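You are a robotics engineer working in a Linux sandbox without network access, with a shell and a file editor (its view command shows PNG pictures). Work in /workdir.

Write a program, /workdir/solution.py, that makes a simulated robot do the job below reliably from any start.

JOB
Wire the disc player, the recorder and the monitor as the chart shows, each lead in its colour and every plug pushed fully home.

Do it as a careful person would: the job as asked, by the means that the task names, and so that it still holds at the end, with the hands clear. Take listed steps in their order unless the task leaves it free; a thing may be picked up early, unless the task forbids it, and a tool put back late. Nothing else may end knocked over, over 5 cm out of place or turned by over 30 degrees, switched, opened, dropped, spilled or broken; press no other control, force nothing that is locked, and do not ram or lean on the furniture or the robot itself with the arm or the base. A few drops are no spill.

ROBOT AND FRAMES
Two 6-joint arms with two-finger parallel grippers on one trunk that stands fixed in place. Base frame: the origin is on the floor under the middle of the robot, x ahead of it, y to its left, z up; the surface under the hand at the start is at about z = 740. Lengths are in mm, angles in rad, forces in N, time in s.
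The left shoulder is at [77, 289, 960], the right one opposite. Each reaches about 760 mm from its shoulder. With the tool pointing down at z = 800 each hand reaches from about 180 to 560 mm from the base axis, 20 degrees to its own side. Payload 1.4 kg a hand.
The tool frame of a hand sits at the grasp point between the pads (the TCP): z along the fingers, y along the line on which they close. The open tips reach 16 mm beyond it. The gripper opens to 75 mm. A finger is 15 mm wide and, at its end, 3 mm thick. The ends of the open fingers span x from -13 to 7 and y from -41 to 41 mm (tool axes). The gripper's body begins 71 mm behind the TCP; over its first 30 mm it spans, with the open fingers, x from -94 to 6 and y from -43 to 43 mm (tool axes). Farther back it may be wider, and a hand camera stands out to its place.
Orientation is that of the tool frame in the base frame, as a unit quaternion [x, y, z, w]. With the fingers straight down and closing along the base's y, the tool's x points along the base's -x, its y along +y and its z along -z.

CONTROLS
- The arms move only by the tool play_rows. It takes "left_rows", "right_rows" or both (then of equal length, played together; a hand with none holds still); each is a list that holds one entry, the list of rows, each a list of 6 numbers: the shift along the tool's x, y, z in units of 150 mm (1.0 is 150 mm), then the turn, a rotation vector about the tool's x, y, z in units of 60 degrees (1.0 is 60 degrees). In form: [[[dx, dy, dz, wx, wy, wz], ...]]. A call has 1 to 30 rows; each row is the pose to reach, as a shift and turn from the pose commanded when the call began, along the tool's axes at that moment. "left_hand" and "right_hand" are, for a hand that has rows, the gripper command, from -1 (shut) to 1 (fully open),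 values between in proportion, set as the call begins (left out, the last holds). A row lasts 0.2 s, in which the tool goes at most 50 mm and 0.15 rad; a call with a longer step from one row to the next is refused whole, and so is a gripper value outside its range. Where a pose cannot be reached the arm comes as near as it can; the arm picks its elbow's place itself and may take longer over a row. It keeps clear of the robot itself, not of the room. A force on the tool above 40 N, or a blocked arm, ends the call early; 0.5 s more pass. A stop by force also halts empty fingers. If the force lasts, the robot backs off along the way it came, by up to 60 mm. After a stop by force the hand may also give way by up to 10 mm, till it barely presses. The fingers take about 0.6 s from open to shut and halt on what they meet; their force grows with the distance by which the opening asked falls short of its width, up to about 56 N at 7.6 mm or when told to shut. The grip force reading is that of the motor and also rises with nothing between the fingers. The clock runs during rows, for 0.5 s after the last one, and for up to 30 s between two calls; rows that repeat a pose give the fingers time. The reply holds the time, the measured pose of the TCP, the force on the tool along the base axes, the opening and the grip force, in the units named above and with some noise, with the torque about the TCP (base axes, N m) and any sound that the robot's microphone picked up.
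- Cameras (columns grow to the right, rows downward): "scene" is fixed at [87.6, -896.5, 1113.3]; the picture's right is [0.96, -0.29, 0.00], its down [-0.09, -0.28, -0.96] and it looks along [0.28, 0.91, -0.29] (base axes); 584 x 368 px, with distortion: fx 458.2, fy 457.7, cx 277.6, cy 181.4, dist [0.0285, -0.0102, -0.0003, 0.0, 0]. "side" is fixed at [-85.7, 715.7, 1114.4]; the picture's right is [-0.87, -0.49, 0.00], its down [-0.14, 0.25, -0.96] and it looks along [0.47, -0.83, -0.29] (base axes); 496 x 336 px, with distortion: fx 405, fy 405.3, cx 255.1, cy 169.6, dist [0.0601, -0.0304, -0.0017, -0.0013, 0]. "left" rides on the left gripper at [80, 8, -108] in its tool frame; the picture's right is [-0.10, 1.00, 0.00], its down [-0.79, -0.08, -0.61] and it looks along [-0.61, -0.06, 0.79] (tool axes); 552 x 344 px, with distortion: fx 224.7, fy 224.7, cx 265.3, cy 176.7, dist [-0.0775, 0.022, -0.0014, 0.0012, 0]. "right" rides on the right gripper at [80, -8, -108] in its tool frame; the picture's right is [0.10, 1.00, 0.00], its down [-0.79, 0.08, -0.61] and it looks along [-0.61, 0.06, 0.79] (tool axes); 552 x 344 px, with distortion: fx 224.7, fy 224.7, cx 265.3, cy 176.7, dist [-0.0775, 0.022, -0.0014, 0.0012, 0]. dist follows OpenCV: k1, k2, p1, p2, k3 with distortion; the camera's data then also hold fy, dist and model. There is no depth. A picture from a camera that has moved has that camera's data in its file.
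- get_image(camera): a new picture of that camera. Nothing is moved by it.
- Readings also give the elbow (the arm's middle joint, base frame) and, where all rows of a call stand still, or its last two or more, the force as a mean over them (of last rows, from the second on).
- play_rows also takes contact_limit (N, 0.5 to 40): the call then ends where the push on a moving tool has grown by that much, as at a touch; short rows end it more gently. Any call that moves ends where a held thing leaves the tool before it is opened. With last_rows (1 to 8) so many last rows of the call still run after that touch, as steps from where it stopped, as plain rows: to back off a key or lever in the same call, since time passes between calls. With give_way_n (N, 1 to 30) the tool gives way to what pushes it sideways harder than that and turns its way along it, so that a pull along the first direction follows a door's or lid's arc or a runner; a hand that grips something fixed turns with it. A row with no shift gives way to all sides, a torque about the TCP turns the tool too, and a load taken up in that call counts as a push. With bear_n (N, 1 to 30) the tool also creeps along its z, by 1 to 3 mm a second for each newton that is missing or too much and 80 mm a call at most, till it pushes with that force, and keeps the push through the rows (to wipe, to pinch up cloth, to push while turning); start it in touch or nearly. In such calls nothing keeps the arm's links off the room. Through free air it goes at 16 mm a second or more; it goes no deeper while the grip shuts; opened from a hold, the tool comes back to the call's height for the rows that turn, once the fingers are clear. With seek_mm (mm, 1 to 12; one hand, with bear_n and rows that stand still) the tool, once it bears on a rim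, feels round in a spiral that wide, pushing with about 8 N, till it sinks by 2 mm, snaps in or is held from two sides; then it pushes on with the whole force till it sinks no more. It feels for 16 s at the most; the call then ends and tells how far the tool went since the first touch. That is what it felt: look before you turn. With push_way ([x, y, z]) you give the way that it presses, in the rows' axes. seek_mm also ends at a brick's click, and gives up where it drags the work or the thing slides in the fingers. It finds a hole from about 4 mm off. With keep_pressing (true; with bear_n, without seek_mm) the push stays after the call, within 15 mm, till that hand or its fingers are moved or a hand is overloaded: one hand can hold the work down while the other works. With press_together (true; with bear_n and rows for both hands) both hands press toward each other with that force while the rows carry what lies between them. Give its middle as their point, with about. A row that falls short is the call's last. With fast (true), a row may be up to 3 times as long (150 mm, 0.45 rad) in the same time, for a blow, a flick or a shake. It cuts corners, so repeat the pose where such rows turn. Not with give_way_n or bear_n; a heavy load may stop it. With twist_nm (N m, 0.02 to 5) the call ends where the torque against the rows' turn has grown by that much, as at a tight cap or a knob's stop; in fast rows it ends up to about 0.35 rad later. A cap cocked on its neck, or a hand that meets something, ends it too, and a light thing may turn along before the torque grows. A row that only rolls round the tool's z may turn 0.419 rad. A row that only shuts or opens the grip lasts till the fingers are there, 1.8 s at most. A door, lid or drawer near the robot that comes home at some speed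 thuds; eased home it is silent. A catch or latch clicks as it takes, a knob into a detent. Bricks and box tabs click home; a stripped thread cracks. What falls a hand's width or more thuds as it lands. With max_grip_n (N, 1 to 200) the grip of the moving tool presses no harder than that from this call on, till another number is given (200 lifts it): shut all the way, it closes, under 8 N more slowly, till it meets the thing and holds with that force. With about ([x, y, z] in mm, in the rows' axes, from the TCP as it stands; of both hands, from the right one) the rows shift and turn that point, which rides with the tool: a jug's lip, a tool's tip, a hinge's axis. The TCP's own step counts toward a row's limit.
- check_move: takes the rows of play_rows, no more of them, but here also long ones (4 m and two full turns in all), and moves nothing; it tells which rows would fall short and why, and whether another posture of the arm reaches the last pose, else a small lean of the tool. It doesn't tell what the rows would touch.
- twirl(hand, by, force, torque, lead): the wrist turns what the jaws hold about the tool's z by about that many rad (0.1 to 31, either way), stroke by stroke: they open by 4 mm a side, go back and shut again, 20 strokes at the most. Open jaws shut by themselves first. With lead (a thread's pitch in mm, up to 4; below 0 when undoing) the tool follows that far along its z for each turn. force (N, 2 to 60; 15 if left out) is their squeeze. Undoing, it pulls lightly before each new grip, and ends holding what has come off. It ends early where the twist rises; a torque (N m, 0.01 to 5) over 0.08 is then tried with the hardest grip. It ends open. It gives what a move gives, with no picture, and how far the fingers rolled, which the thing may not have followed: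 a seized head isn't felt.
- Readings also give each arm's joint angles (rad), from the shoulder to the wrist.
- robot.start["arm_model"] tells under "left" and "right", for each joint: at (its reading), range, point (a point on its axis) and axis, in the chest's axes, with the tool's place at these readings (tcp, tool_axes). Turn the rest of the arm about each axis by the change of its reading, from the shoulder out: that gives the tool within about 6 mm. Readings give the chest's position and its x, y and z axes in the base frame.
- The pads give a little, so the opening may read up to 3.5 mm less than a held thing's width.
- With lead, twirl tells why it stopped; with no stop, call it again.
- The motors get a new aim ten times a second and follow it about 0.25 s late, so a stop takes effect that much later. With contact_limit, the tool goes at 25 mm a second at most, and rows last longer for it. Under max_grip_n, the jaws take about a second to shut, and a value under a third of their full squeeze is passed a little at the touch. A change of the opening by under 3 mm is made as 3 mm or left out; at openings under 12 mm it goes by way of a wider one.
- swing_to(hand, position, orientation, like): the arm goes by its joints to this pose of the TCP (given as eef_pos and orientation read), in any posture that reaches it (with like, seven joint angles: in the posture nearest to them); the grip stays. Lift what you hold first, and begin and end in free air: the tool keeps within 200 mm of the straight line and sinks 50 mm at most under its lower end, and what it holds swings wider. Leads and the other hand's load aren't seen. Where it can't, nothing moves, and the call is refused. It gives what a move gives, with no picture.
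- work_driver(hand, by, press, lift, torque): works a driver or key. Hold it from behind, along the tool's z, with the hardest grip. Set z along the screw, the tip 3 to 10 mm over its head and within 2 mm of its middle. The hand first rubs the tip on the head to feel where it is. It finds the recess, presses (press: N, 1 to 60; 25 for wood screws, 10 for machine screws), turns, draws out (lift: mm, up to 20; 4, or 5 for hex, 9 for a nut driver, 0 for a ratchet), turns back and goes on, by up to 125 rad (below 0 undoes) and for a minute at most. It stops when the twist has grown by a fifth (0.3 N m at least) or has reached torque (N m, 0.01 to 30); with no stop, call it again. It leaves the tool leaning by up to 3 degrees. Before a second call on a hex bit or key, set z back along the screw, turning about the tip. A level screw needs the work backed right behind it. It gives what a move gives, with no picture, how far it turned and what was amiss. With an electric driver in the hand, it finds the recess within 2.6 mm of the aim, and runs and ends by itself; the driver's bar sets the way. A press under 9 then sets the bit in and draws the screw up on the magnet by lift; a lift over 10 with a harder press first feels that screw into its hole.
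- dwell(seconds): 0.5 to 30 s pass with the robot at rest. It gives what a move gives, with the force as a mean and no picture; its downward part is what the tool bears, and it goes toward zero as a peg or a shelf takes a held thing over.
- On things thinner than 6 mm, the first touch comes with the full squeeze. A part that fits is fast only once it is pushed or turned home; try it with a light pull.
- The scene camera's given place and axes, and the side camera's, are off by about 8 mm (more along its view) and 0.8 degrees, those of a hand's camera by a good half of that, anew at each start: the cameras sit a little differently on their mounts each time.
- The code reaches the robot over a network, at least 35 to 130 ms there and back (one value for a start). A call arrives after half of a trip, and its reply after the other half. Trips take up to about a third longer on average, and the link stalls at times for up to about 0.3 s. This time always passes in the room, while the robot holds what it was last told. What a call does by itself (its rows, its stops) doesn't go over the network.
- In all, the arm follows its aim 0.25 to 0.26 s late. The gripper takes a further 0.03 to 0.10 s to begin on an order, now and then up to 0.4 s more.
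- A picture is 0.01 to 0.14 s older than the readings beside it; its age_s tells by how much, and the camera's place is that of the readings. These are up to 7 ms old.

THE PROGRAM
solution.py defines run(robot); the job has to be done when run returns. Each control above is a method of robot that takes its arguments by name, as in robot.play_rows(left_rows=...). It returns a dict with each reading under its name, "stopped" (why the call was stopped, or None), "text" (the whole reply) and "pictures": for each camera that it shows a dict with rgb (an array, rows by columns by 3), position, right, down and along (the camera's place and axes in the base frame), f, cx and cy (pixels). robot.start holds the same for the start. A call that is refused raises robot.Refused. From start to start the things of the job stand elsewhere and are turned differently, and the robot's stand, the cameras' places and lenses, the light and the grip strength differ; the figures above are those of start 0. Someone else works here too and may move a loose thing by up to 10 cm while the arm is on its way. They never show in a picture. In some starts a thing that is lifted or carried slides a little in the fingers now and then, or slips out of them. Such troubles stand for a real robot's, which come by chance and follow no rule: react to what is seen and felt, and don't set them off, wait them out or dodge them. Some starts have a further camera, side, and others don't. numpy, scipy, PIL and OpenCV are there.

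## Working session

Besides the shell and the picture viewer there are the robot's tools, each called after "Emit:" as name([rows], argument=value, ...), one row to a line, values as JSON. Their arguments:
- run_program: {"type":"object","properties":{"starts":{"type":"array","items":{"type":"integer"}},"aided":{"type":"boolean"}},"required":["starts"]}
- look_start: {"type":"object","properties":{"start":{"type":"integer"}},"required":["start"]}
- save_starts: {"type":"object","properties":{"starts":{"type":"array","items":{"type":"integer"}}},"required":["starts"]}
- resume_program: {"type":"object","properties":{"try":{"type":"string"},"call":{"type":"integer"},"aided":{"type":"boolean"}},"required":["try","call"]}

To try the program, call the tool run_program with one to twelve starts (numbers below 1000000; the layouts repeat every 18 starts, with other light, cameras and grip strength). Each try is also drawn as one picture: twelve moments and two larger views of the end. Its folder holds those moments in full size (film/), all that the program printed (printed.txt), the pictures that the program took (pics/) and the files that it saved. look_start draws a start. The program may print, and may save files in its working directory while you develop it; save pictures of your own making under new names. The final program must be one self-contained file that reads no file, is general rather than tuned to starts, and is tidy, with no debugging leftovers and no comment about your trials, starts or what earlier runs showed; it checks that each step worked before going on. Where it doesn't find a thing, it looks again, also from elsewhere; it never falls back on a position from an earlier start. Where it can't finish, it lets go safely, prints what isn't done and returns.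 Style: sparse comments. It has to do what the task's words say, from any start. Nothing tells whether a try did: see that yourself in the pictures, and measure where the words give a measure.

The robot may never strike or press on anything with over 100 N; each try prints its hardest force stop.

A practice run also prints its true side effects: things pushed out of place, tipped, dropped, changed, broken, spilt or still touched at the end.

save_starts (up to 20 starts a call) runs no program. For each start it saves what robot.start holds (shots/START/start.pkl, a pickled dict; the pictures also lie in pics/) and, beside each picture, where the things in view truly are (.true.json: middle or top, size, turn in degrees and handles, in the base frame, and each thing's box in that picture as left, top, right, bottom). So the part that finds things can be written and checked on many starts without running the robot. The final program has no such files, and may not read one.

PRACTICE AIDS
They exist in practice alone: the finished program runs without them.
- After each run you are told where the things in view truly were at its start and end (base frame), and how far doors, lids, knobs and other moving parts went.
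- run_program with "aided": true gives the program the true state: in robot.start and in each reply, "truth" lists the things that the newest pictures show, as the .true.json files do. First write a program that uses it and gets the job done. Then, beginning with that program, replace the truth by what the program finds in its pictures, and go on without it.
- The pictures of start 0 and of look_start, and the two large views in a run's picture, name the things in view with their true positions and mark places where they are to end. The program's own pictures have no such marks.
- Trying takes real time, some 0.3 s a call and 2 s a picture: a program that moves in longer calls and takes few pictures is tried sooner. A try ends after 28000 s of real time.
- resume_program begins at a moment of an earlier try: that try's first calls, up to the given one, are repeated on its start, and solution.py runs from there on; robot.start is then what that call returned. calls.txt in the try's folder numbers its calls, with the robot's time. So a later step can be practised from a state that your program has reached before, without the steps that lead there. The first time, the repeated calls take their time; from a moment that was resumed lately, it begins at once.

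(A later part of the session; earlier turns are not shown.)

```bash
cd /workdir/w && cat core.py
```

```text
import itertools

import cv2
import numpy as np
from scipy.optimize import least_squares
from scipy.spatial.transform import Rotation

UP = np.array([0., 0., 1.])
JOINTS = [0, 1, 3, 4, 5, 6]


# ---------------------------------------------------------------- geometry

def turn(w):
    return cv2.Rodrigues(np.asarray(w, float))[0]


def turn_of(R):
    return Rotation.from_matrix(R).as_rotvec()


def unit(v):
    return v / np.linalg.norm(v, axis=-1, keepdims=True)


def ahead(yaw):
    return np.array([np.cos(yaw), np.sin(yaw), 0.])


def tool_axes(yaw, pitch):
    """Fingers down, swung by pitch toward the heading yaw."""
    return turn([0, 0, yaw]) @ turn([0, -pitch, 0]) @ np.diag([-1., 1., -1.])


class View:
    """A picture with its lens, the camera's pose and the mask of what the fingers leave free."""

    def __init__(self, pic):
        self.rgb = pic['rgb'].astype(np.float32)
        self.f = np.array([pic['f'], pic.get('fy', pic['f'])])
        self.c = np.array([pic['cx'], pic['cy']])
        self.dist = np.array(pic.get('dist', np.zeros(5)), float)
        self.p = np.array(pic['position'], float)
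        self.R = Rotation.from_matrix(np.array([pic['right'], pic['down'], pic['along']]).T).as_matrix()
        self.free = np.ones(self.rgb.shape[:2], np.float32)

    def pixels(self, X, pose=None):
        p, R = pose or (self.p, self.R)
        X = (X - p) @ R
        depth = np.maximum(X[..., 2], .4 * np.hypot(X[..., 0], X[..., 1]) + 1e-6)
        x, y = X[..., 0] / depth, X[..., 1] / depth
        k1, k2, p1, p2, k3 = self.dist
        r2 = x * x + y * y
        d = 1 + r2 * (k1 + r2 * (k2 + r2 * k3))
        return np.stack([x * d + 2 * p1 * x * y + p2 * (r2 + 2 * x * x),
                         y * d + 2 * p2 * x * y + p1 * (r2 + 2 * y * y)], -1) * self.f + self.c

    def sample(self, X, image=None):
        at = self.pixels(X).astype(np.float32)
        return (cv2.remap(self.rgb if image is None else image, at, None, cv2.INTER_LINEAR),
                cv2.remap(self.free, at, None, cv2.INTER_LINEAR))


# ---------------------------------------------------------------- the front panels

INK = {'yellow': (205, 165, 35), 'white': (205, 205, 205), 'red': (185, 40, 35), 'black': (115, 130, 142)}
WORD_WIDTH = {'VIDEO': 24.5, 'AUDIO': 25.5, 'LEFT': 19.5, 'RIGHT': 24.5, 'ANT': 16.3, 'IN': 7.6, 'OUT': 16.5}
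SOCKET_HEIGHT = 45.
DOTS = 2.


class Panel:
    """A drawing of a front panel: u runs right and v up from its first socket, in mm."""

    def __init__(self, name, face, ink, span, title, vent, sockets):
        self.name, self.span, self.sockets = name, span, sockets
        self.corner = np.array([span[0] - 10, 50])
        s = 8
        image = np.empty((100 * s, (span[1] - span[0] + 20) * s, 3), np.float32)
        image[:] = face

        def at(u, v):
            return int((u - self.corner[0]) * s), int((self.corner[1] - v) * s)

        def write(text, u, v, width, height):
            m = np.zeros((160, 110 * len(text)), np.uint8)
            cv2.putText(m, text, (10, 120), cv2.FONT_HERSHEY_SIMPLEX, 4, 255, 17)
            x, y, w, h = cv2.boundingRect(m)
            m = cv2.resize(m[y:y + h, x:x + w], (int(width * s), int(height * s)), interpolation=cv2.INTER_AREA)
            x, y = at(u - width / 2, v + height / 2)
            part = image[y:y + m.shape[0], x:x + m.shape[1]]
            part += m[..., None] / 255 * (ink - part)

        self.marks = []
        for label, (u, colour) in sockets.items():
            hole = 3.1 if colour == 'black' else 2.1
            for r, shade in ((9, INK[colour]), (5, face), (hole + .8, (100, 102, 105)), (hole, (25, 25, 28))):
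                cv2.circle(image, at(u, 0), int(r * s), shade, -1)
            for word, v in zip(label.split(), (22.5, 13.9)):
                write(word, u, v, WORD_WIDTH[word], 5.6)
            self.marks += [(u, 0, 11, 10.5), (u, 18, 14, 8)]
        u, v, width = title
        write(name, u, v, width, 7.4)
        self.marks += [(u + k * width / 4, v, width / 4 + 2, 6) for k in (-1, 1)]
        if vent:
            for u in vent[0] + 6 * np.arange(12) - 33:
                cv2.rectangle(image, at(u - 1.2, vent[1] + 7), at(u + 1.2, vent[1] - 7), (30, 30, 30), -1)
            self.marks += [(vent[0] + k * 27, vent[1], 13, 9) for k in (-1, 1)]
        self.image = cv2.resize(image, None, fx=DOTS / s, fy=DOTS / s, interpolation=cv2.INTER_AREA)

    def cut(self, mark, blur):
        """The drawing around a mark, and the (u, v) of its first pixel."""
        u, v, a, b = mark
        x, y = int((u - a - self.corner[0]) * DOTS), int((self.corner[1] - v - b) * DOTS)
        part = self.image[y - 6:y + int(2 * b * DOTS) + 6, x - 6:x + int(2 * a * DOTS) + 6]
        part = cv2.GaussianBlur(part, (0, 0), blur[0] * DOTS, sigmaY=blur[1] * DOTS)[6:-6, 6:-6]
        return part, self.corner + np.array([x + .5, -y - .5]) / DOTS


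PANELS = [
    Panel('DISC PLAYER', (130, 134, 140), (35, 35, 38), (-120, 114), (-79.6, -28.4, 74), (73.7, -28.7),
          {'VIDEO OUT': (0, 'yellow'), 'LEFT OUT': (40, 'white'), 'RIGHT OUT': (80, 'red')}),
    Panel('RECORDER', (32, 38, 48), (190, 190, 190), (-33, 333), (4.4, -26.6, 55), None,
          {'VIDEO IN': (0, 'yellow'), 'LEFT IN': (40, 'white'), 'RIGHT IN': (80, 'red'), 'ANT IN': (145, 'black'),
           'VIDEO OUT': (210, 'yellow'), 'AUDIO OUT': (250, 'white'), 'ANT OUT': (295, 'black')}),
    Panel('MONITOR', (175, 165, 140), (40, 38, 35), (-23, 187), (5.6, -28.3, 47), (150.4, -28.2),
          {'ANT IN': (0, 'black'), 'VIDEO IN': (41, 'yellow'), 'AUDIO IN': (80.5, 'white'),
           'VIDEO OUT': (136.5, 'yellow')}),
]


def on_panel(place, u, v):
    x, y, yaw, z = place
    u, v = np.broadcast_arrays(u, v)
    return np.stack([x + u * np.sin(yaw), y - u * np.cos(yaw), z + v], -1)


def likeness(image, free, pattern, least=.55):
    """Normalised colour correlation over the free pixels only."""
    def corr(a, b):
        return cv2.matchTemplate(np.ascontiguousarray(a), np.ascontiguousarray(b), cv2.TM_CCORR)

    one = np.ones(pattern.shape[:2], np.float32)
    n = np.maximum(corr(free, one), 1e-3)
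    image, pattern = image - image.mean((0, 1)), pattern - pattern.mean((0, 1))
    seen = image * free[..., None]
    both, a, b = corr(seen, pattern), corr((seen * image).sum(2), one), corr(free, (pattern ** 2).sum(2))
    for k in range(3):
        sa, sb = corr(seen[..., k], one), corr(free, pattern[..., k])
        both, a, b = both - sa * sb / n, a - sa * sa / n, b - sb * sb / n
    return np.where(n > least * one.size, both / np.sqrt(np.maximum(a, n) * np.maximum(b, n)), -1)


def match_marks(view, d, place, margin):
    """Rings and print of panel d, found near where place puts them: (d, u, v, pixel, score)."""
    found, m = [], int(margin * DOTS)
    for mark in PANELS[d].marks:
        u, v = mark[:2]
        px = view.pixels(on_panel(place, u + np.array([0, 1, 0]), v + np.array([0, 0, 1])))
        scale = np.linalg.norm(px[1:] - px[0], axis=1)
        if scale.min() < .3 or (px[0] < 0).any() or (px[0] > view.free.shape[::-1]).any():
            continue
        pattern, first = PANELS[d].cut(mark, .7 / scale)
        h, w = pattern.shape[:2]
        image, free = view.sample(on_panel(place, *np.meshgrid(first[0] + np.arange(-m, w + m) / DOTS,
                                                               first[1] - np.arange(-m, h + m) / DOTS)))
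        if free.mean() < .2:
            continue
        score = likeness(image, free, pattern)
        j, i = np.unravel_index(score.argmax(), score.shape)
        if not (0 < min(i, j) and max(i, j) < 2 * m) or score[j, i] < .7 or score[j - 1:j + 2, i - 1:i + 2].min() < 0:
            continue
        di, dj = ((a - c) / 2 / min(a - 2 * b + c, -1e-9) for a, b, c in (score[j, i - 1:i + 2], score[j - 1:j + 2, i]))
        pixel = view.pixels(on_panel(place, u + (i + di - m) / DOTS, v - (j + dj - m) / DOTS))
        found.append((d, u, v, pixel, score[j, i]))
    return found


def socket_candidates(view, d, z):
    """The best-looking spots for each socket of panel d anywhere in the picture: (score, u, point)."""
    U, V = np.meshgrid(np.arange(-450., 450), np.arange(90., -90, -1))
    best = {}
    for x in (465, 510, 560, 615):
        k = (x - view.p[0]) / (520 - view.p[0])
        place = (x, view.p[1], 0, view.p[2] + (z - view.p[2]) * k)
        image, free = view.sample(on_panel(place, U, V))
        for u, _ in PANELS[d].sockets.values():
            pattern = cv2.resize(PANELS[d].cut((u, 7.5, 14, 18.5), (1, 1.2))[0], None, fx=1 / DOTS, fy=1 / DOTS)
            score = cv2.matchTemplate(image, pattern, cv2.TM_CCOEFF_NORMED)
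            score *= cv2.erode(free, np.ones((15, 15)))[26:26 + score.shape[0], 14:14 + score.shape[1]]
            for _ in range(2):
                j, i = np.unravel_index(score.argmax(), score.shape)
                best.setdefault(u, []).append((score[j, i], u, on_panel(place, U[j, i] + 13.5, V[j, i] - 25.5)))
                score[max(j - 12, 0):j + 12, max(i - 12, 0):i + 12] = 0
    out = []
    for spots in best.values():
        kept = []
        for spot in sorted(spots, key=lambda s: -s[0]):
            if spot[0] > .55 and all(np.linalg.norm(view.pixels(spot[2]) - view.pixels(k[2])) > 6 for k in kept):
                kept.append(spot)
        out += kept[:2]
    return out


# ---------------------------------------------------------------- the fingers in the hand's picture

# Tool frame, y counted from the pad's face: the outer edge on the camera's side, and the pad's far edge.
FINGER_BACK = np.array([(9, 2.55, 8.8), (9, 6.7, -14.2), (9, 12.2, -27.2), (9, 18.5, -42.2), (9, 22.3, -52.2),
                        (9, 22.6, -59.2)])
FINGER_FRONT = np.array([(-9.5, 0, 7.8), (-17.7, 0, -2.2), (-29.7, .5, -17.2), (-43.4, 1.5, -32.2)])
FINGER_TIP = np.array([9, 1, 12.4])


def finger_points(points, side, width):
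    return (points + [0, width / 2, 0]) * [1, side, 1]


def fit_mount(views, mount):
    """The camera's true pose on the hand, from the outline of the fingers in (view, opening) pairs."""
    def pose(x):
        return mount[0] + x[:3], mount[1] @ turn(x[3:] / 100)

    outlines = []
    for view, width in views:
        spots = []
        for side in (-1, 1):
            for line, out in ((FINGER_BACK, side), (FINGER_FRONT, -side))[:1 + (width > 50)]:
                line = finger_points(line, side, width)
                spots += [(a + (b - a) * t, b - a, (0, out, 0)) for a, b in zip(line, line[1:])
                          for t in (.1, .3, .5, .7, .9)]
            spots += [(finger_points(FINGER_TIP, side, width), (0, 1, 0), (0, 0, 1))] * 4
        outlines.append((view, cv2.GaussianBlur(view.rgb, (0, 0), .7).max(2), *map(np.array, zip(*spots))))
    x = np.zeros(6)
    for reach in (20, 14, 9, 6, 4, 3, 2):
        edges = []
        for view, grey, X, along, out in outlines:
            p = view.pixels(X, pose(x))
            normal = unit(view.pixels(X + unit(along), pose(x)) - p)[:, ::-1] * [1, -1]
            normal *= np.sign(((view.pixels(X + out, pose(x)) - p) * normal).sum(1))[:, None]
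            s = np.arange(-reach - 1, reach + 1.01, .25)
            line = cv2.remap(grey, (p[:, None] + normal[:, None] * s[:, None]).astype(np.float32), None, cv2.INTER_LINEAR)
            rise, inside = line[:, 8:] - line[:, :-8], line[:, :-8]
            k = (rise / (inside + 5) / (1 + np.maximum(inside - 60, 0) / 10)).argmax(1)
            rise = rise * (abs(np.arange(rise.shape[1]) - k[:, None]) < 8)
            top = np.maximum(rise - .7 * rise.max(1, keepdims=True), 0) + 1e-9
            edges.append((view, X, normal, p + normal * (top @ s[4:-4] / top.sum(1))[:, None],
                          np.clip(rise.max(1) / 25, 0, 1)))

        def misfit(x):
            r = np.concatenate([((v.pixels(X, pose(x)) - e) * n).sum(1) * w for v, X, n, e, w in edges])
            c = .25 * reach
            return np.r_[np.sign(r) * c * np.sqrt(np.log1p((r / c) ** 2)) / .5, x / [4, 4, 4, .5, .5, .5]]

        fit = least_squares(misfit, x, method='lm', diff_step=None)
        x = fit.x
    weight = np.concatenate([e[4] for e in edges])
    return pose(x), np.average(abs(fit.fun[:-6]) < 1.2 * weight, weights=weight)


def finger_mask(view, mount, width):
    mask = np.zeros(view.free.shape, np.uint8)

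    def fill(points):
        cv2.fillConvexPoly(mask, cv2.convexHull(np.round(view.pixels(points, mount)).astype(np.int32)), 1)

    back = np.vstack([FINGER_TIP, FINGER_BACK, (9, 23, -72)])
    front = np.array([(0, 0, 12.4), (-9, 0, 8.8), (-27, 0, -14.2), (-39, 0, -27.2), (-52, 0, -42.2), (-65, 0, -52.2),
                      (-80, 0, -59.2), (-90, 0, -72)])
    for side in (-1, 1):
        for k in range(len(back) - 1):
            fill(finger_points(np.vstack([back[k:k + 2], back[k:k + 2] * [1, 0, 1], front[k:k + 2]]), side, width))
    fill(np.array([(x, y, z) for x in (9, -90) for y in (-50, 50) for z in (-62, -105)]))
    return 1 - cv2.dilate(mask, np.ones((3, 3))).astype(np.float32)


# ---------------------------------------------------------------- one arm

STIFFNESS = np.array([80., 80, 80, 10, 10, 10])


class Arm:
    """Kinematics and joint-level control of one arm through the rows of play_rows."""

    def __init__(self, robot, side):
        self.robot, self.side, self.sign = robot, side, 1 if side == 'left' else -1
        start, model = robot.start, robot.start['arm_model'][side]
        chest, axes = np.array(start['chest position']), np.array(start['chest axes']).T
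        self.zero, self.limits = np.array(model['at'])[JOINTS], np.array(model['range'])[JOINTS]
        self.points = np.array(model['point'])[JOINTS] @ axes.T + chest
        self.axes = unit(np.array(model['axis'])[JOINTS] @ axes.T)
        self.home = axes @ model['tcp'] + chest, Rotation.from_matrix(axes @ np.array(model['tool_axes']).T).as_matrix()
        self.q, self.play = self.zero.copy(), np.zeros(6)
        self.order = self.q.copy()
        self.lag = np.array([[[-1., -1, -1, -1, -1, -1], [1, 1, 1, 1, 1, 1]],
                             [[-1, -1.2, -1.6, -1, -.7, -1], [1, 1, 1, 1, 1, 1]]])  # fast and slow, each way
        self.mounts, self.mount, self.other = [], None, None
        self.snapped = False
        self.read(start)

    def chain(self, q):
        """The tool's pose, and each joint's point and axis."""
        R, t, points, axes = np.eye(3), np.zeros(3), [], []
        for point, axis, angle in zip(self.points, self.axes, q - self.zero):
            points.append(R @ point + t)
            axes.append(R @ axis)
            R = R @ turn(axis * angle)
            t = points[-1] - R @ point
        return R @ self.home[0] + t, R @ self.home[1], np.array(points), np.array(axes)

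    def jacobian(self, q, point=np.zeros(3)):
        p, R, points, axes = self.chain(q)
        return np.vstack([np.cross(axes, p + R @ point - points).T, axes.T])

    def solve(self, p, R, q, model=None):
        for _ in range(30):
            p1, R1 = (model or self.chain)(q)[:2]
            J = self.jacobian(q) * np.repeat([1, 200], 3)[:, None]
            step = np.linalg.solve(J.T @ J + np.eye(6), J.T @ np.r_[p - p1, 200 * turn_of(R @ R1.T)])
            q = q + step * min(1, .4 / (abs(step).max() + 1e-12))
            if abs(step).max() < 1e-4:
                break
        return q

    def weight(self, q):
        """The rough torque of gravity on each joint, N m."""
        p, R, points, axes = self.chain(q)
        masses = np.array([0, 1.4, 1., .45, .4, .75])
        centres = np.array([points[0], points[1:3].mean(0), points[2:4].mean(0), points[4], points[5],
                            p + R @ [-35, 0, -90]])
        return np.array([axes[j] @ np.cross(masses[j:] @ (centres[j:] - points[j]), -9.81e-3 * UP) for j in range(6)])

    def slack(self, q):
        """How far an order must lead each joint to overcome its friction."""
        return np.array([.007, .002, .002, .013, .013, .012]) + np.array([0, .0019, .0026, .004, 0, 0]) * abs(self.weight(q))

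    def told_mount(self, view, p, R):
        """The camera's pose on the hand as the robot believes it to be."""
        self.mounts.append(np.r_[(view.p - p) @ R, turn_of(R.T @ view.R)])
        mount = np.median(self.mounts, 0)
        return mount[:3], turn(mount[3:])

    def read(self, reply):
        self.width = reply[self.side + '_width']
        self.arrive(np.array(reply[self.side + '_joint angles'])[JOINTS])

    def arrive(self, q):
        self.play = np.clip(self.play + (q - self.q) / .0035, -1, 1)
        self.q = q

    def send(self, orders, opening=None):
        """Play joint orders as rows; steps that are too long are split."""
        path = [self.order]
        for q in np.clip(orders, *(self.limits + [.01, -.01]).T):
            (p0, R0), (p1, R1) = self.chain(path[-1])[:2], self.chain(q)[:2]
            n = int(max(np.linalg.norm(p1 - p0) / 44, np.linalg.norm(turn_of(R0.T @ R1)) / .13)) + 1
            path += list(np.linspace(path[-1], q, n + 1)[1:])
        options = {} if opening is None else {self.side + '_hand': float(np.clip(opening / 37.55 - 1, -1, 1))}
        for k in range(1, len(path), 30):
            p0, R0 = self.chain(self.order)[:2]
            rows = [np.r_[(p - p0) @ R0 / 150, turn_of(R0.T @ R) * 3 / np.pi].tolist()
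                    for p, R, _, _ in map(self.chain, path[k:k + 30])]
            reply = self.robot.play_rows(**{self.side + '_rows': [rows]}, **options)
            self.read(reply)
            self.snapped |= 'snap' in reply['text']
            self.order = path[k:k + 30][-1]
            if reply['stopped']:
                self.other.read(reply)
                self.order, self.other.order = self.q, self.other.q
                return False
        return True

    def lead(self, q, way, slow=1):
        return np.where(way > 0, self.lag[slow, 1], self.lag[slow, 0]) * self.slack(q)

    def follow(self, path, slow, opening=None, rest=1, learn=True):
        """Go through joint positions, leading each joint by its friction, which is learnt in free air."""
        lead, way, last, orders = self.order - self.q, np.zeros(6), self.q, []
        for q in path:
            moves = abs(q - last) > 6e-4
            way[moves] = np.sign(q - last)[moves]
            last = np.where(moves, q, last)
            orders.append(q + np.where(way == 0, lead, self.lead(q, way, slow)))
        done = self.send(orders + orders[-1:] * rest, opening)
        if done and learn:
            felt = (self.order - self.q) / self.slack(self.q)
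            for k, s in enumerate((-1, 1)):
                self.lag[slow, k] += .6 * (way == s) * (s * np.clip(s * felt, -.5, 2.8) - self.lag[slow, k])
        return done

    def reaches(self, p, R, model=None):
        """The margin, in rad, by which the arm can take this pose."""
        heading = np.arctan2(*(p - self.points[0])[1::-1]) * self.axes[0, 2]
        q = self.solve(p, R, np.array([heading, .6, 1.2, .4, 1.57, 0]), model)
        if np.linalg.norm((model or self.chain)(q)[0] - p) > 1:
            return -1.
        return min((q - self.limits[:, 0] - [0, 0, .45, 0, 0, 0]).min(), (self.limits[:, 1] - q).min())


# ---------------------------------------------------------------- where things truly are

class World:
    """A Kalman filter over the panels' places and the errors of both arms, fed by the hand cameras."""

    # offsets, play, sag, base tilt, mount, and what remains of the camera's pose
    ARM_SPREAD = np.r_[.025, .02, .025, .05, .05, .05, [.003] * 6, .001, .001, .002, .01, .01, .003, .012, .012,
                       [2.5] * 3, [.007] * 3, [.7] * 3, [.004] * 3]

    def __init__(self):
        self.x = np.r_[520, 280, 0, 520, 150, 0, 520, -230, 0, 740 + SOCKET_HEIGHT, np.zeros(64)]
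        self.P = np.diag(np.r_[[60, 300, .2] * 3, 1.5, self.ARM_SPREAD, self.ARM_SPREAD] ** 2)
        self.known = [False] * 3
        self.seen_at = {}

    @property
    def table(self):
        return self.x[9] - SOCKET_HEIGHT

    def place(self, d, x=None):
        x = self.x if x is None else x
        return (*x[3 * d:3 * d + 3], x[9])

    def socket(self, d, label):
        return on_panel(self.place(d), PANELS[d].sockets[label][0], 0.), ahead(self.place(d)[2])

    def clearance(self, X):
        """How far points lie in front of the row of devices."""
        corners = np.array([on_panel(self.place(d), u, 0.) for d in range(3) for u in PANELS[d].span])
        corners = corners[np.argsort(corners[:, 1])]
        beyond = np.maximum(np.maximum(corners[0, 1] - X[..., 1], X[..., 1] - corners[-1, 1]), 0)
        return np.interp(X[..., 1], corners[:, 1], corners[:, 0]) - X[..., 0] + beyond

    @staticmethod
    def part(arm):
        return slice(10, 42) if arm.side == 'left' else slice(42, 74)

    def calibrated(self, arm):
        return self.P.diagonal()[self.part(arm)][:6].max() < .03 ** 2

    def camera(self, arm, q, x=None, slopes=False):
        e = (self.x if x is None else x)[self.part(arm)]
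        weight = arm.weight(q)
        p, R, points, axes = arm.chain(q + e[:6] + e[6:12] * arm.play + e[12:18] * weight)
        tilt, rest, base = turn([*e[18:20], 0]), turn(e[29:32]), arm.points[0]
        tcp = base + tilt @ (p - base) + e[26:29]
        R = rest @ tilt @ R
        p, Rc = tcp + R @ (arm.mount[0] + e[20:23]), R @ arm.mount[1] @ turn(e[23:26])
        if not slopes:
            return p, Rc

        def about(axes, point):
            return np.vstack([np.cross(axes, p - point).T, axes.T])

        joints, zero = about(axes, points), np.zeros((3, 3))
        return (p, Rc), np.hstack([joints, joints * arm.play, joints * weight, about(np.eye(3)[:2], base),
                                   np.vstack([R, zero]), np.vstack([zero, Rc]), np.vstack([np.eye(3), zero]),
                                   about(np.eye(3), tcp)])

    def tool(self, arm, q=None):
        p, R = self.camera(arm, arm.q if q is None else q)
        R = R @ arm.mount[1].T
        return p - R @ arm.mount[0], R

    def age(self, arm, doubt=1.):
        """Forget the remainder of the last picture as the arm moves on."""
        moved = abs(arm.q - self.seen_at.get(arm.side, arm.q + 1)).max()
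        self.seen_at[arm.side] = arm.q
        keep = .85 * np.exp(-moved / .15)
        k = np.arange(74)[self.part(arm)][26:]
        self.x[k] *= keep
        self.P[k] *= keep
        self.P[:, k] *= keep
        self.P[k, k] += (1 - keep ** 2) * (doubt * self.ARM_SPREAD[26:]) ** 2
        self.P[range(9), range(9)] += np.tile([.1, .1, .0004], 3) ** 2

    def update(self, arm, view, marks, guess=None, noise=.3):
        """The state and covariance that the marks lead to, and which marks agree with it."""
        x = self.x.copy() if guess is None else guess
        d, u, v, seen, score = map(np.array, zip(*marks))
        rows = np.arange(len(d))
        for soft in (30, 10, 4, 2, 1.2, 1):
            pose, slopes = self.camera(arm, arm.q, x, True)
            yaw = x[3 * d + 2]
            X = on_panel((x[3 * d], x[3 * d + 1], yaw, x[9]), u, v)
            px = view.pixels(X, pose)
            G = np.stack([view.pixels(X + e * .01, pose) - px for e in np.eye(3)], -1) * 100
            H = np.zeros((len(d), 2, 74))
            H[rows, :, 3 * d], H[rows, :, 3 * d + 1], H[:, :, 9] = G[..., 0], G[..., 1], G[..., 2]
            H[rows, :, 3 * d + 2] = G[..., 0] * (u * np.cos(yaw))[:, None] + G[..., 1] * (u * np.sin(yaw))[:, None]
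            H[:, :, self.part(arm)] = np.concatenate([-G, np.cross(G, (X - pose[0])[:, None])], -1) @ slopes
            miss = np.linalg.norm(seen - px, axis=1)
            spread = noise * np.where(v == 0, 1, 1.4) * (1 + 5 * np.maximum(.9 - score, 0))
            H = H.reshape(-1, 74)
            S = H @ self.P @ H.T + np.diag(np.repeat(spread ** 2 * (1 + (miss / soft) ** 2) ** 2, 2))
            gain = np.linalg.solve(S, H @ self.P).T
            x = self.x + gain @ ((seen - px).ravel() + H @ (x - self.x))
        P = self.P - gain @ H @ self.P
        return x, (P + P.T) / 2, miss < 1.3

    def track(self, arm, view, panels, x=None, margins=(6,)):
        """Match the panels' marks and fit the state to them, without adopting it."""
        x, P, marks = self.x if x is None else x, self.P, []
        for margin in margins:
            view.p, view.R = self.camera(arm, arm.q, x)
            marks = [m for d in panels for m in match_marks(view, d, self.place(d, x), margin)]
            if len(marks) < 2:
                return self.x, self.P, []
            x, P, good = self.update(arm, view, marks, x.copy())
            marks = list(itertools.compress(marks, good))
        return x, P, marks

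    def search(self, arm, view, d):
        """Look for panel d anywhere in the picture."""
        view.p, view.R = self.camera(arm, arm.q)
        pairs = []
        for a, b in itertools.combinations(socket_candidates(view, d, self.x[9]), 2):
            gap = (a[2] - view.p) / (a[2] - view.p)[0] - (b[2] - view.p) / (b[2] - view.p)[0]
            if a[1] != b[1] and abs(gap[2]) < .35 * abs(gap[1]) and 400 < view.p[0] + (b[1] - a[1]) / gap[1] < 700:
                pairs.append((a[0] + b[0], (b[1] - a[1]) / gap[1],
                              [(d, s[1], 0, view.pixels(s[2]), 1) for s in (a, b)], a))
        best = None
        for _, depth, marks, a in sorted(pairs, key=lambda p: -p[0])[:6]:
            x = self.x.copy()
            spot = view.p + (a[2] - view.p) / (a[2] - view.p)[0] * depth
            x[3 * d:3 * d + 3] = spot[0], spot[1] + a[1], 0
            eye = view.p, view.R
            x = self.update(arm, view, marks, x, 1.)[0]
            x, P, marks = self.track(arm, view, [d], x, (10, 6, 3))
            view.p, view.R = eye
            worth = sum(m[4] > .8 for m in marks)
            if worth >= 6 and (best is None or worth > best[0]):
                best = worth, x, P
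        if best:
            _, self.x, self.P = best
            self.known[d] = True

    def loosen(self, d, by):
        """Allow for device d having slid."""
        k = np.arange(3 * d, 3 * d + 3)
        self.P[k, k] += (by * np.array([1, .5, .003])) ** 2

    def recover(self, arm, view, d):
        """Find panel d again after it has slid."""
        before, best = self.P.copy(), (None, None, [])
        self.loosen(d, 30)
        for shift in ((0, 0), (-30, 0), (30, 0), (0, 20), (0, -20)):
            x = self.x.copy()
            x[3 * d:3 * d + 2] += shift
            best = max(best, self.track(arm, view, [d], x, (22, 8, 3)), key=lambda fit: len(fit[2]))
        self.P = before
        if len(best[2]) >= 5:
            self.x, self.P, view.marks = best
        view.p, view.R = self.camera(arm, arm.q)
        return len(best[2]) >= 5

    def observe(self, arm, view, doubt=1., search=False):
        """Take in a hand picture; afterwards the view has its true pose and the marks that were seen."""
        self.age(arm, doubt)
        view.marks = []
        panels = [d for d in range(3) if self.known[d]]
        if search and not self.calibrated(arm):
            for d in (1, 0, 2):
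                self.search(arm, view, d)
        else:
            x, P, marks = self.track(arm, view, panels, margins=(12, 4) if search or doubt > 1 else (5,))
            if len(marks) >= 2:
                self.x, self.P = x, P
            for d in range(3):
                if search and not self.known[d]:
                    self.search(arm, view, d)
            view.marks = marks
        view.p, view.R = self.camera(arm, arm.q)
```

```bash
cd /workdir/w && cat plugs.py
```

```text
from core import *

# ---------------------------------------------------------------- the plugs

RADIUS, HALF_BODY = 6.5, 13.
TIP = {'yellow': 31., 'white': 31., 'red': 31., 'black': 27.}
COLOURS = ('yellow', 'white', 'red', 'black')


class Plug:
    def __init__(self, colour, centre, yaw=0., worth=0.):
        self.colour, self.centre, self.yaw, self.worth = colour, centre, (yaw + np.pi) % (2 * np.pi) - np.pi, worth
        self.view, self.cable, self.misses, self.fouled = None, [], 0, False

    def become(self, other):
        self.centre, self.yaw, self.view = other.centre, other.yaw, other.view
        self.cable = trace(self)

    def points(self, along, left=0., up=0.):
        return (self.centre + np.multiply.outer(along, ahead(self.yaw))
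                + np.multiply.outer(left, ahead(self.yaw + np.pi / 2)) + np.multiply.outer(up, UP))


def strength(rgb, colour):
    """A channel in which a plug of this colour stands out."""
    r, g, b = np.moveaxis(rgb, -1, 0)
    return {'yellow': (r + g) / 2 - b, 'red': r - (g + b) / 2, 'white': np.minimum(r, b), 'black': -np.maximum(r, b)}[colour]


def rays(view):
    h, w = view.free.shape
    px = np.stack(np.meshgrid(np.arange(w), np.arange(h)), -1).reshape(-1, 1, 2).astype(np.float32)
    K = np.array([[view.f[0], 0, view.c[0]], [0, view.f[1], view.c[1]], [0, 0, 1]])
    xy = cv2.undistortPoints(px, K, view.dist).reshape(h, w, 2)
    return np.dstack([xy, np.ones((h, w))]) @ view.R.T


def colour_maps(view):
    """How much each pixel looks like each colour of lead, judged against the blue of the table."""
    log = np.log(cv2.GaussianBlur(view.rgb, (0, 0), .7) + 8)
    warm = log[..., 0] - log[..., 2]
    below = (rays(view)[..., 2] < -.3) & (view.free > 0)
    if below.sum() < 500:
        below = view.free > 0
    blue = below & (warm < np.percentile(warm[below], 15) + .12)
    weight = cv2.blur(blue.astype(np.float32), (91, 91))[..., None]
    table = (cv2.blur(log * blue[..., None], (91, 91)) + .02 * np.median(log[blue], 0)) / (weight + .02)
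    r, g, b = np.moveaxis(log - table, -1, 0)

    def above(x, level, soft):
        return np.clip((x - level) / soft + .5, 0, 1).astype(np.float32)

    return {'yellow': above(g - b, .65, .4) * above(g, -.8, .3) * above(g - r, -.75, .2),
            'red': above(r - g, .62, .4),
            'white': above(r - b, .3, .15) * above(b, -.45, .2) * above(r, .12, .25) * above(b - g, -.5, .2),
            'black': above(r - b, .1, .2) * above(-b, .68, .3) * above(-r, .2, .2),
            'table': above(b - r, -.3, .15) * above(b, -.9, .3) * above(-r, -.45, .2)}


def plug_outline(eye, centre, axis):
    """Points on the outline of a plug's body and sleeve, and the outward direction at each."""
    sight = unit(centre - eye)
    n = unit(np.cross(axis, sight))
    m = np.cross(n, axis)
    m *= -np.sign((m @ sight) * (axis @ sight) + 1e-9)
    spots = []
    for side in (n, -n):
        spots += [(axis * s + side * RADIUS, side) for s in (-10, -6, -2, 2, 6, 10)]
        for angle in (.15, .45, .75):
            out = m * np.cos(angle) + side * np.sin(angle)
            spots.append((axis * HALF_BODY + out * RADIUS, out + axis * .5))
        for angle in (.9, 1.1):
            out = -m * np.cos(angle) + side * np.sin(angle)
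            spots.append((-axis * HALF_BODY + out * RADIUS, out - axis * .5))
        spots += [(axis * s + side * (3 + (s + 25) * .11), side) for s in (-24, -22)]
    X, out = map(np.array, zip(*spots))
    return centre + X, out


def fit_plug(view, colour, centre, yaw):
    """Fit a lying plug to its outline. Gives its centre, its heading and the share of the outline that fits."""
    def outline(x):
        return plug_outline(view.p, centre + [x[0], x[1], 0], ahead(yaw + x[2]))

    channel = cv2.GaussianBlur(strength(view.rgb, colour), (0, 0), .6)
    x, spread = np.zeros(3), np.array([5, 5, .2])
    for reach in (3., 2., 1.2):
        X, out = outline(x)
        p = view.pixels(X)
        normal = unit(view.pixels(X + out) - p)
        scale = view.f[0] / ((centre - view.p) @ view.R[:, 2])
        s = np.arange(-1, 1.01, .04) * (max(reach * scale, 1.5) + 1)
        at = (p[:, None] + normal[:, None] * s[:, None]).astype(np.float32)
        line = cv2.remap(channel, at, None, cv2.INTER_LINEAR)
        k = max(int(round(1 / (s[1] - s[0]))), 1)
        drop = line[:, :-2 * k] - line[:, 2 * k:]
        best = drop.argmax(1)
        top = np.maximum(drop - .7 * drop.max(1, keepdims=True), 0) * (abs(np.arange(drop.shape[1]) - best[:, None]) <= 2 * k) + 1e-9
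        edge = p + normal * (top @ s[k:-k] / top.sum(1))[:, None]
        seen = cv2.remap(view.free, at[:, 25:26], None, cv2.INTER_LINEAR)[:, 0] > .5
        weight = np.clip(drop.max(1) / max(.6 * np.median(drop.max(1)), 8), 0, 1) * seen

        def misfit(x):
            r = ((view.pixels(outline(x)[0]) - edge) * normal).sum(1) * weight
            c = max(.3 * reach * scale, .5)
            return np.r_[np.sign(r) * c * np.sqrt(np.log1p((r / c) ** 2)) / .4, x / spread]

        fit = least_squares(misfit, x + 1e-3, method='lm', x_scale=spread, max_nfev=60)
        x = fit.x
    r = abs(fit.fun[:len(weight)]) * .4
    good = (weight > .5) & (r < weight * max(.7 * scale, .6))
    return centre + [x[0], x[1], 0], yaw + x[2], good.sum() / max(seen.sum(), .7 * len(seen))


def lying_plugs(view, world, colours, near=None, reach=450., heading=None):
    """The plugs on the table, within reach of a point and roughly of one heading if these are given."""
    maps, z, found = view.maps, world.table + RADIUS, []
    c = view.p if near is None else near
    X = np.stack(np.broadcast_arrays(*np.meshgrid(c[0] + np.arange(-reach, reach, 1.5),
                                                  c[1] + np.arange(-reach, reach, 1.5)), z), -1)
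    room = (world.clearance(X) > 6) & (np.linalg.norm(X - view.p, axis=-1) < 2.4 * (view.p[2] - z))
    inner = np.array([(s, t) for s in (-11, -5, 0, 5, 10) for t in (-4, 0, 4)] + [(-17, 0), (-21, 0), (-25, 0), (-29, 0)] * 2)
    outer = np.array([(s, t) for s in (-8, 0, 8) for t in (-10, 10)] + [(-30, -7), (-30, 7), (27, 0), (30, 0), (33, 0), (36, 0)])
    ring = np.array([ahead(a) * r for a in np.arange(0, 6.2, .3) for r in (22, 32)])
    shifts = np.array([(s, t) for s in (-9, -6, -3, 0, 3, 6, 9) for t in (-2, 0, 2)])
    yaws = np.radians(np.arange(-180, 180, 7.5)) if heading is None else heading + np.radians(np.arange(-35, 36, 5))
    A = np.array([[ahead(y), ahead(y + np.pi / 2)] for y in yaws])
    for colour in colours:
        seen = maps[colour] * view.free
        crossed = np.maximum(seen, .6 * view.free * np.max([maps[other] for other in COLOURS], 0))
        mass = cv2.GaussianBlur(view.sample(X, seen)[0] * room, (0, 0), 3.5)
        peaks = np.argwhere((mass == cv2.dilate(mass, np.ones((5, 5)))) & (mass > .45))
        tries = []
        for j, i in sorted(peaks, key=lambda k: -mass[tuple(k)])[:40]:
            table, free = view.sample(X[j, i] + ring[None], maps['table'])
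            if (table * free).sum() < .4 * free.sum():
                continue
            centres = X[j, i] + shifts @ A
            inside, outside = (view.sample((centres[:, :, None] + (k @ A)[:, None]).reshape(-1, len(k), 3), m)[0].mean(1)
                               for k, m in ((inner, crossed), (outer, seen)))
            k = (inside - outside).argmax()
            tries.append(((inside - outside)[k], centres.reshape(-1, 3)[k], yaws[k // len(shifts)]))
        kept = []
        for score, centre, yaw in sorted(tries, key=lambda t: -t[0]):
            if score < .55 or any(np.linalg.norm(centre - k.centre) < 12 for k in kept):
                continue
            *fitted, quality = fit_plug(view, colour, centre, yaw)
            if quality > .5:
                centre, yaw = fitted
            if all(np.linalg.norm(centre - k.centre) > 11 for k in kept):
                steep = (view.p[2] - z) / np.linalg.norm(centre - view.p)
                kept.append(Plug(colour, centre, yaw, quality * score ** 3 * steep))
                kept[-1].view = view
        found += kept
    return found


def merged(plugs):
    """One entry for each plug from several pictures, the best seen first."""
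    out = []
    for plug in sorted(plugs, key=lambda p: -p.worth):
        same = [p for p in out if p.colour == plug.colour and np.linalg.norm(p.centre - plug.centre) < 20]
        if same:
            same[0].worth += plug.worth
        else:
            out.append(plug)
    return sorted(out, key=lambda p: -p.worth)


def pairings(plugs, count):
    """The ways to take so many pairs from the plugs."""
    if count == 0:
        yield []
    for i, j in itertools.combinations(range(len(plugs) * bool(count)), 2):
        for rest in pairings(plugs[i + 1:j] + plugs[j + 1:], count - 1):
            yield [[plugs[i], plugs[j]]] + rest


def unlike_ends(a, b):
    """How little two plugs look like the ends of one lead that lies in a U."""
    return (min(abs(np.linalg.norm(a.centre - b.centre) - 80) / 40, 3) + .5 * (1 - np.cos(a.yaw - b.yaw))
            + 4 / (1 + 5 * a.worth) + 4 / (1 + 5 * b.worth))


def fouling(plug, views, colours):
    """The area of other cables that all the near views show where the fingertips will grip."""
    along, left = (k.reshape(1, -1) for k in np.meshgrid(np.arange(-11., 12), np.r_[-16:-7, 8:17]))
    X = plug.points(along, left, np.array([[-4.5], [0], [4]]))
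    seen = [np.max([view.sample(X, view.maps[colour] * view.free)[0] * (abs(left) > 11 * (colour == plug.colour))
                    for colour in colours], 0) for view in views]
    return (np.min(seen, 0) > .5).sum(1).max()


def trace(plug):
    """The cable behind a lying plug, as places to grip 5 mm apart."""
    if plug.view is None:
        return []
    ridge = cv2.morphologyEx(strength(plug.view.rgb, plug.colour), cv2.MORPH_TOPHAT, np.ones((11, 11))) * plug.view.free
    level = max(plug.view.sample(plug.points(np.arange(-32., -23)[None], np.arange(-3., 4)[:, None]), ridge)[0].max(0).mean(), 10)
    ridge = np.clip((ridge / level - .2) / .55, 0, 1)
    spot, yaw, found = plug.points(-26.), plug.yaw, []
    bends = np.linspace(-.45, .45, 19)
    for _ in range(30):
        yaws = yaw + bends[:, None, None] + bends[::3, None] * np.arange(5) * .6
        arcs = spot - 5 * np.cumsum(np.stack([np.cos(yaws), np.sin(yaws), 0 * yaws], -1), -2)
        seen = plug.view.sample(arcs.reshape(-1, 5, 3) - UP * 4, ridge)[0].reshape(yaws.shape)
        score = (seen @ [.3, .25, .2, .15, .1]).max(1) - .5 * bends ** 2
        if score.max() < .35:
            break
        yaw += bends[score.argmax()]
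        spot = spot - 5 * ahead(yaw)
        found.append(Plug(plug.colour, spot, yaw))
    return found


def crowding(plug, points):
    """From 0 to 1: how surely one of the points lies where the fingertips would grip."""
    along, left = (abs((points - plug.centre) @ ahead(plug.yaw + a)) for a in (0, np.pi / 2))
    return np.clip((20 - np.maximum(along + 5, left).min(initial=99)) / 5, 0, 1)


def free_shift(view, world, plug, obstacles):
    """The shortest way from the plug to where shut fingers come down clear of cables and these points."""
    steps = np.arange(-60, 61, 2.)
    along, across = np.meshgrid(steps, steps)
    shifts = along[..., None] * ahead(plug.yaw) + across[..., None] * ahead(plug.yaw + np.pi / 2)
    busy = np.zeros(along.shape)
    for height in np.arange(8, 46, 3):
        X = plug.centre + shifts + UP * height
        behind = view.p + (X - view.p) * (view.p[2] - plug.centre[2]) / (view.p[2] - X[..., 2:])
        s, t = ((behind - plug.centre) @ ahead(plug.yaw + a) for a in (0, np.pi / 2))
        table, free = view.sample(X, view.maps['table'])
        own = (abs(t) < 10 + .2 * np.maximum(-s - 25, 0)) & (s < 37)
        busy = np.maximum(busy, (1 - table) * (free > .99) * ~own * (world.clearance(behind) > 8))
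    busy = busy > .65
    for point in obstacles:
        busy |= np.linalg.norm((plug.centre + shifts - point)[..., :2], axis=-1) < 5
    gap = 2 * np.minimum(cv2.distanceTransform(np.uint8(~busy), cv2.DIST_L2, 3), 50)
    cost = (np.hypot(along, across) + .3 * along + 12 * np.maximum(12 - gap, 0)
            + 5 * np.maximum(min(world.clearance(plug.centre), 40) - world.clearance(plug.centre + shifts), 0))
    return shifts.reshape(-1, 3)[cost.argmin()]


def tip_error(view, mount, tip, axis):
    """How far the tip of a held plug lies from where it is believed, across the line of sight; None if unclear."""
    sight = unit(tip - mount[0])
    up = unit(axis - sight * (axis @ sight))
    s = np.arange(-14, 12, .25)
    X = tip + s[:, None, None] * up + np.linspace(-3, 3, 7)[:, None] * np.cross(up, sight)
    table = cv2.remap(view.maps['table'], view.pixels(X, mount).astype(np.float32), None, cv2.INTER_LINEAR).mean(1)
    edges = np.array([table[k:k + 10].mean() - table[k - 16:k].mean() for k in range(16, len(s) - 10)])
    return (s[edges.argmax() + 16], up) if edges.max() > .55 else None
```

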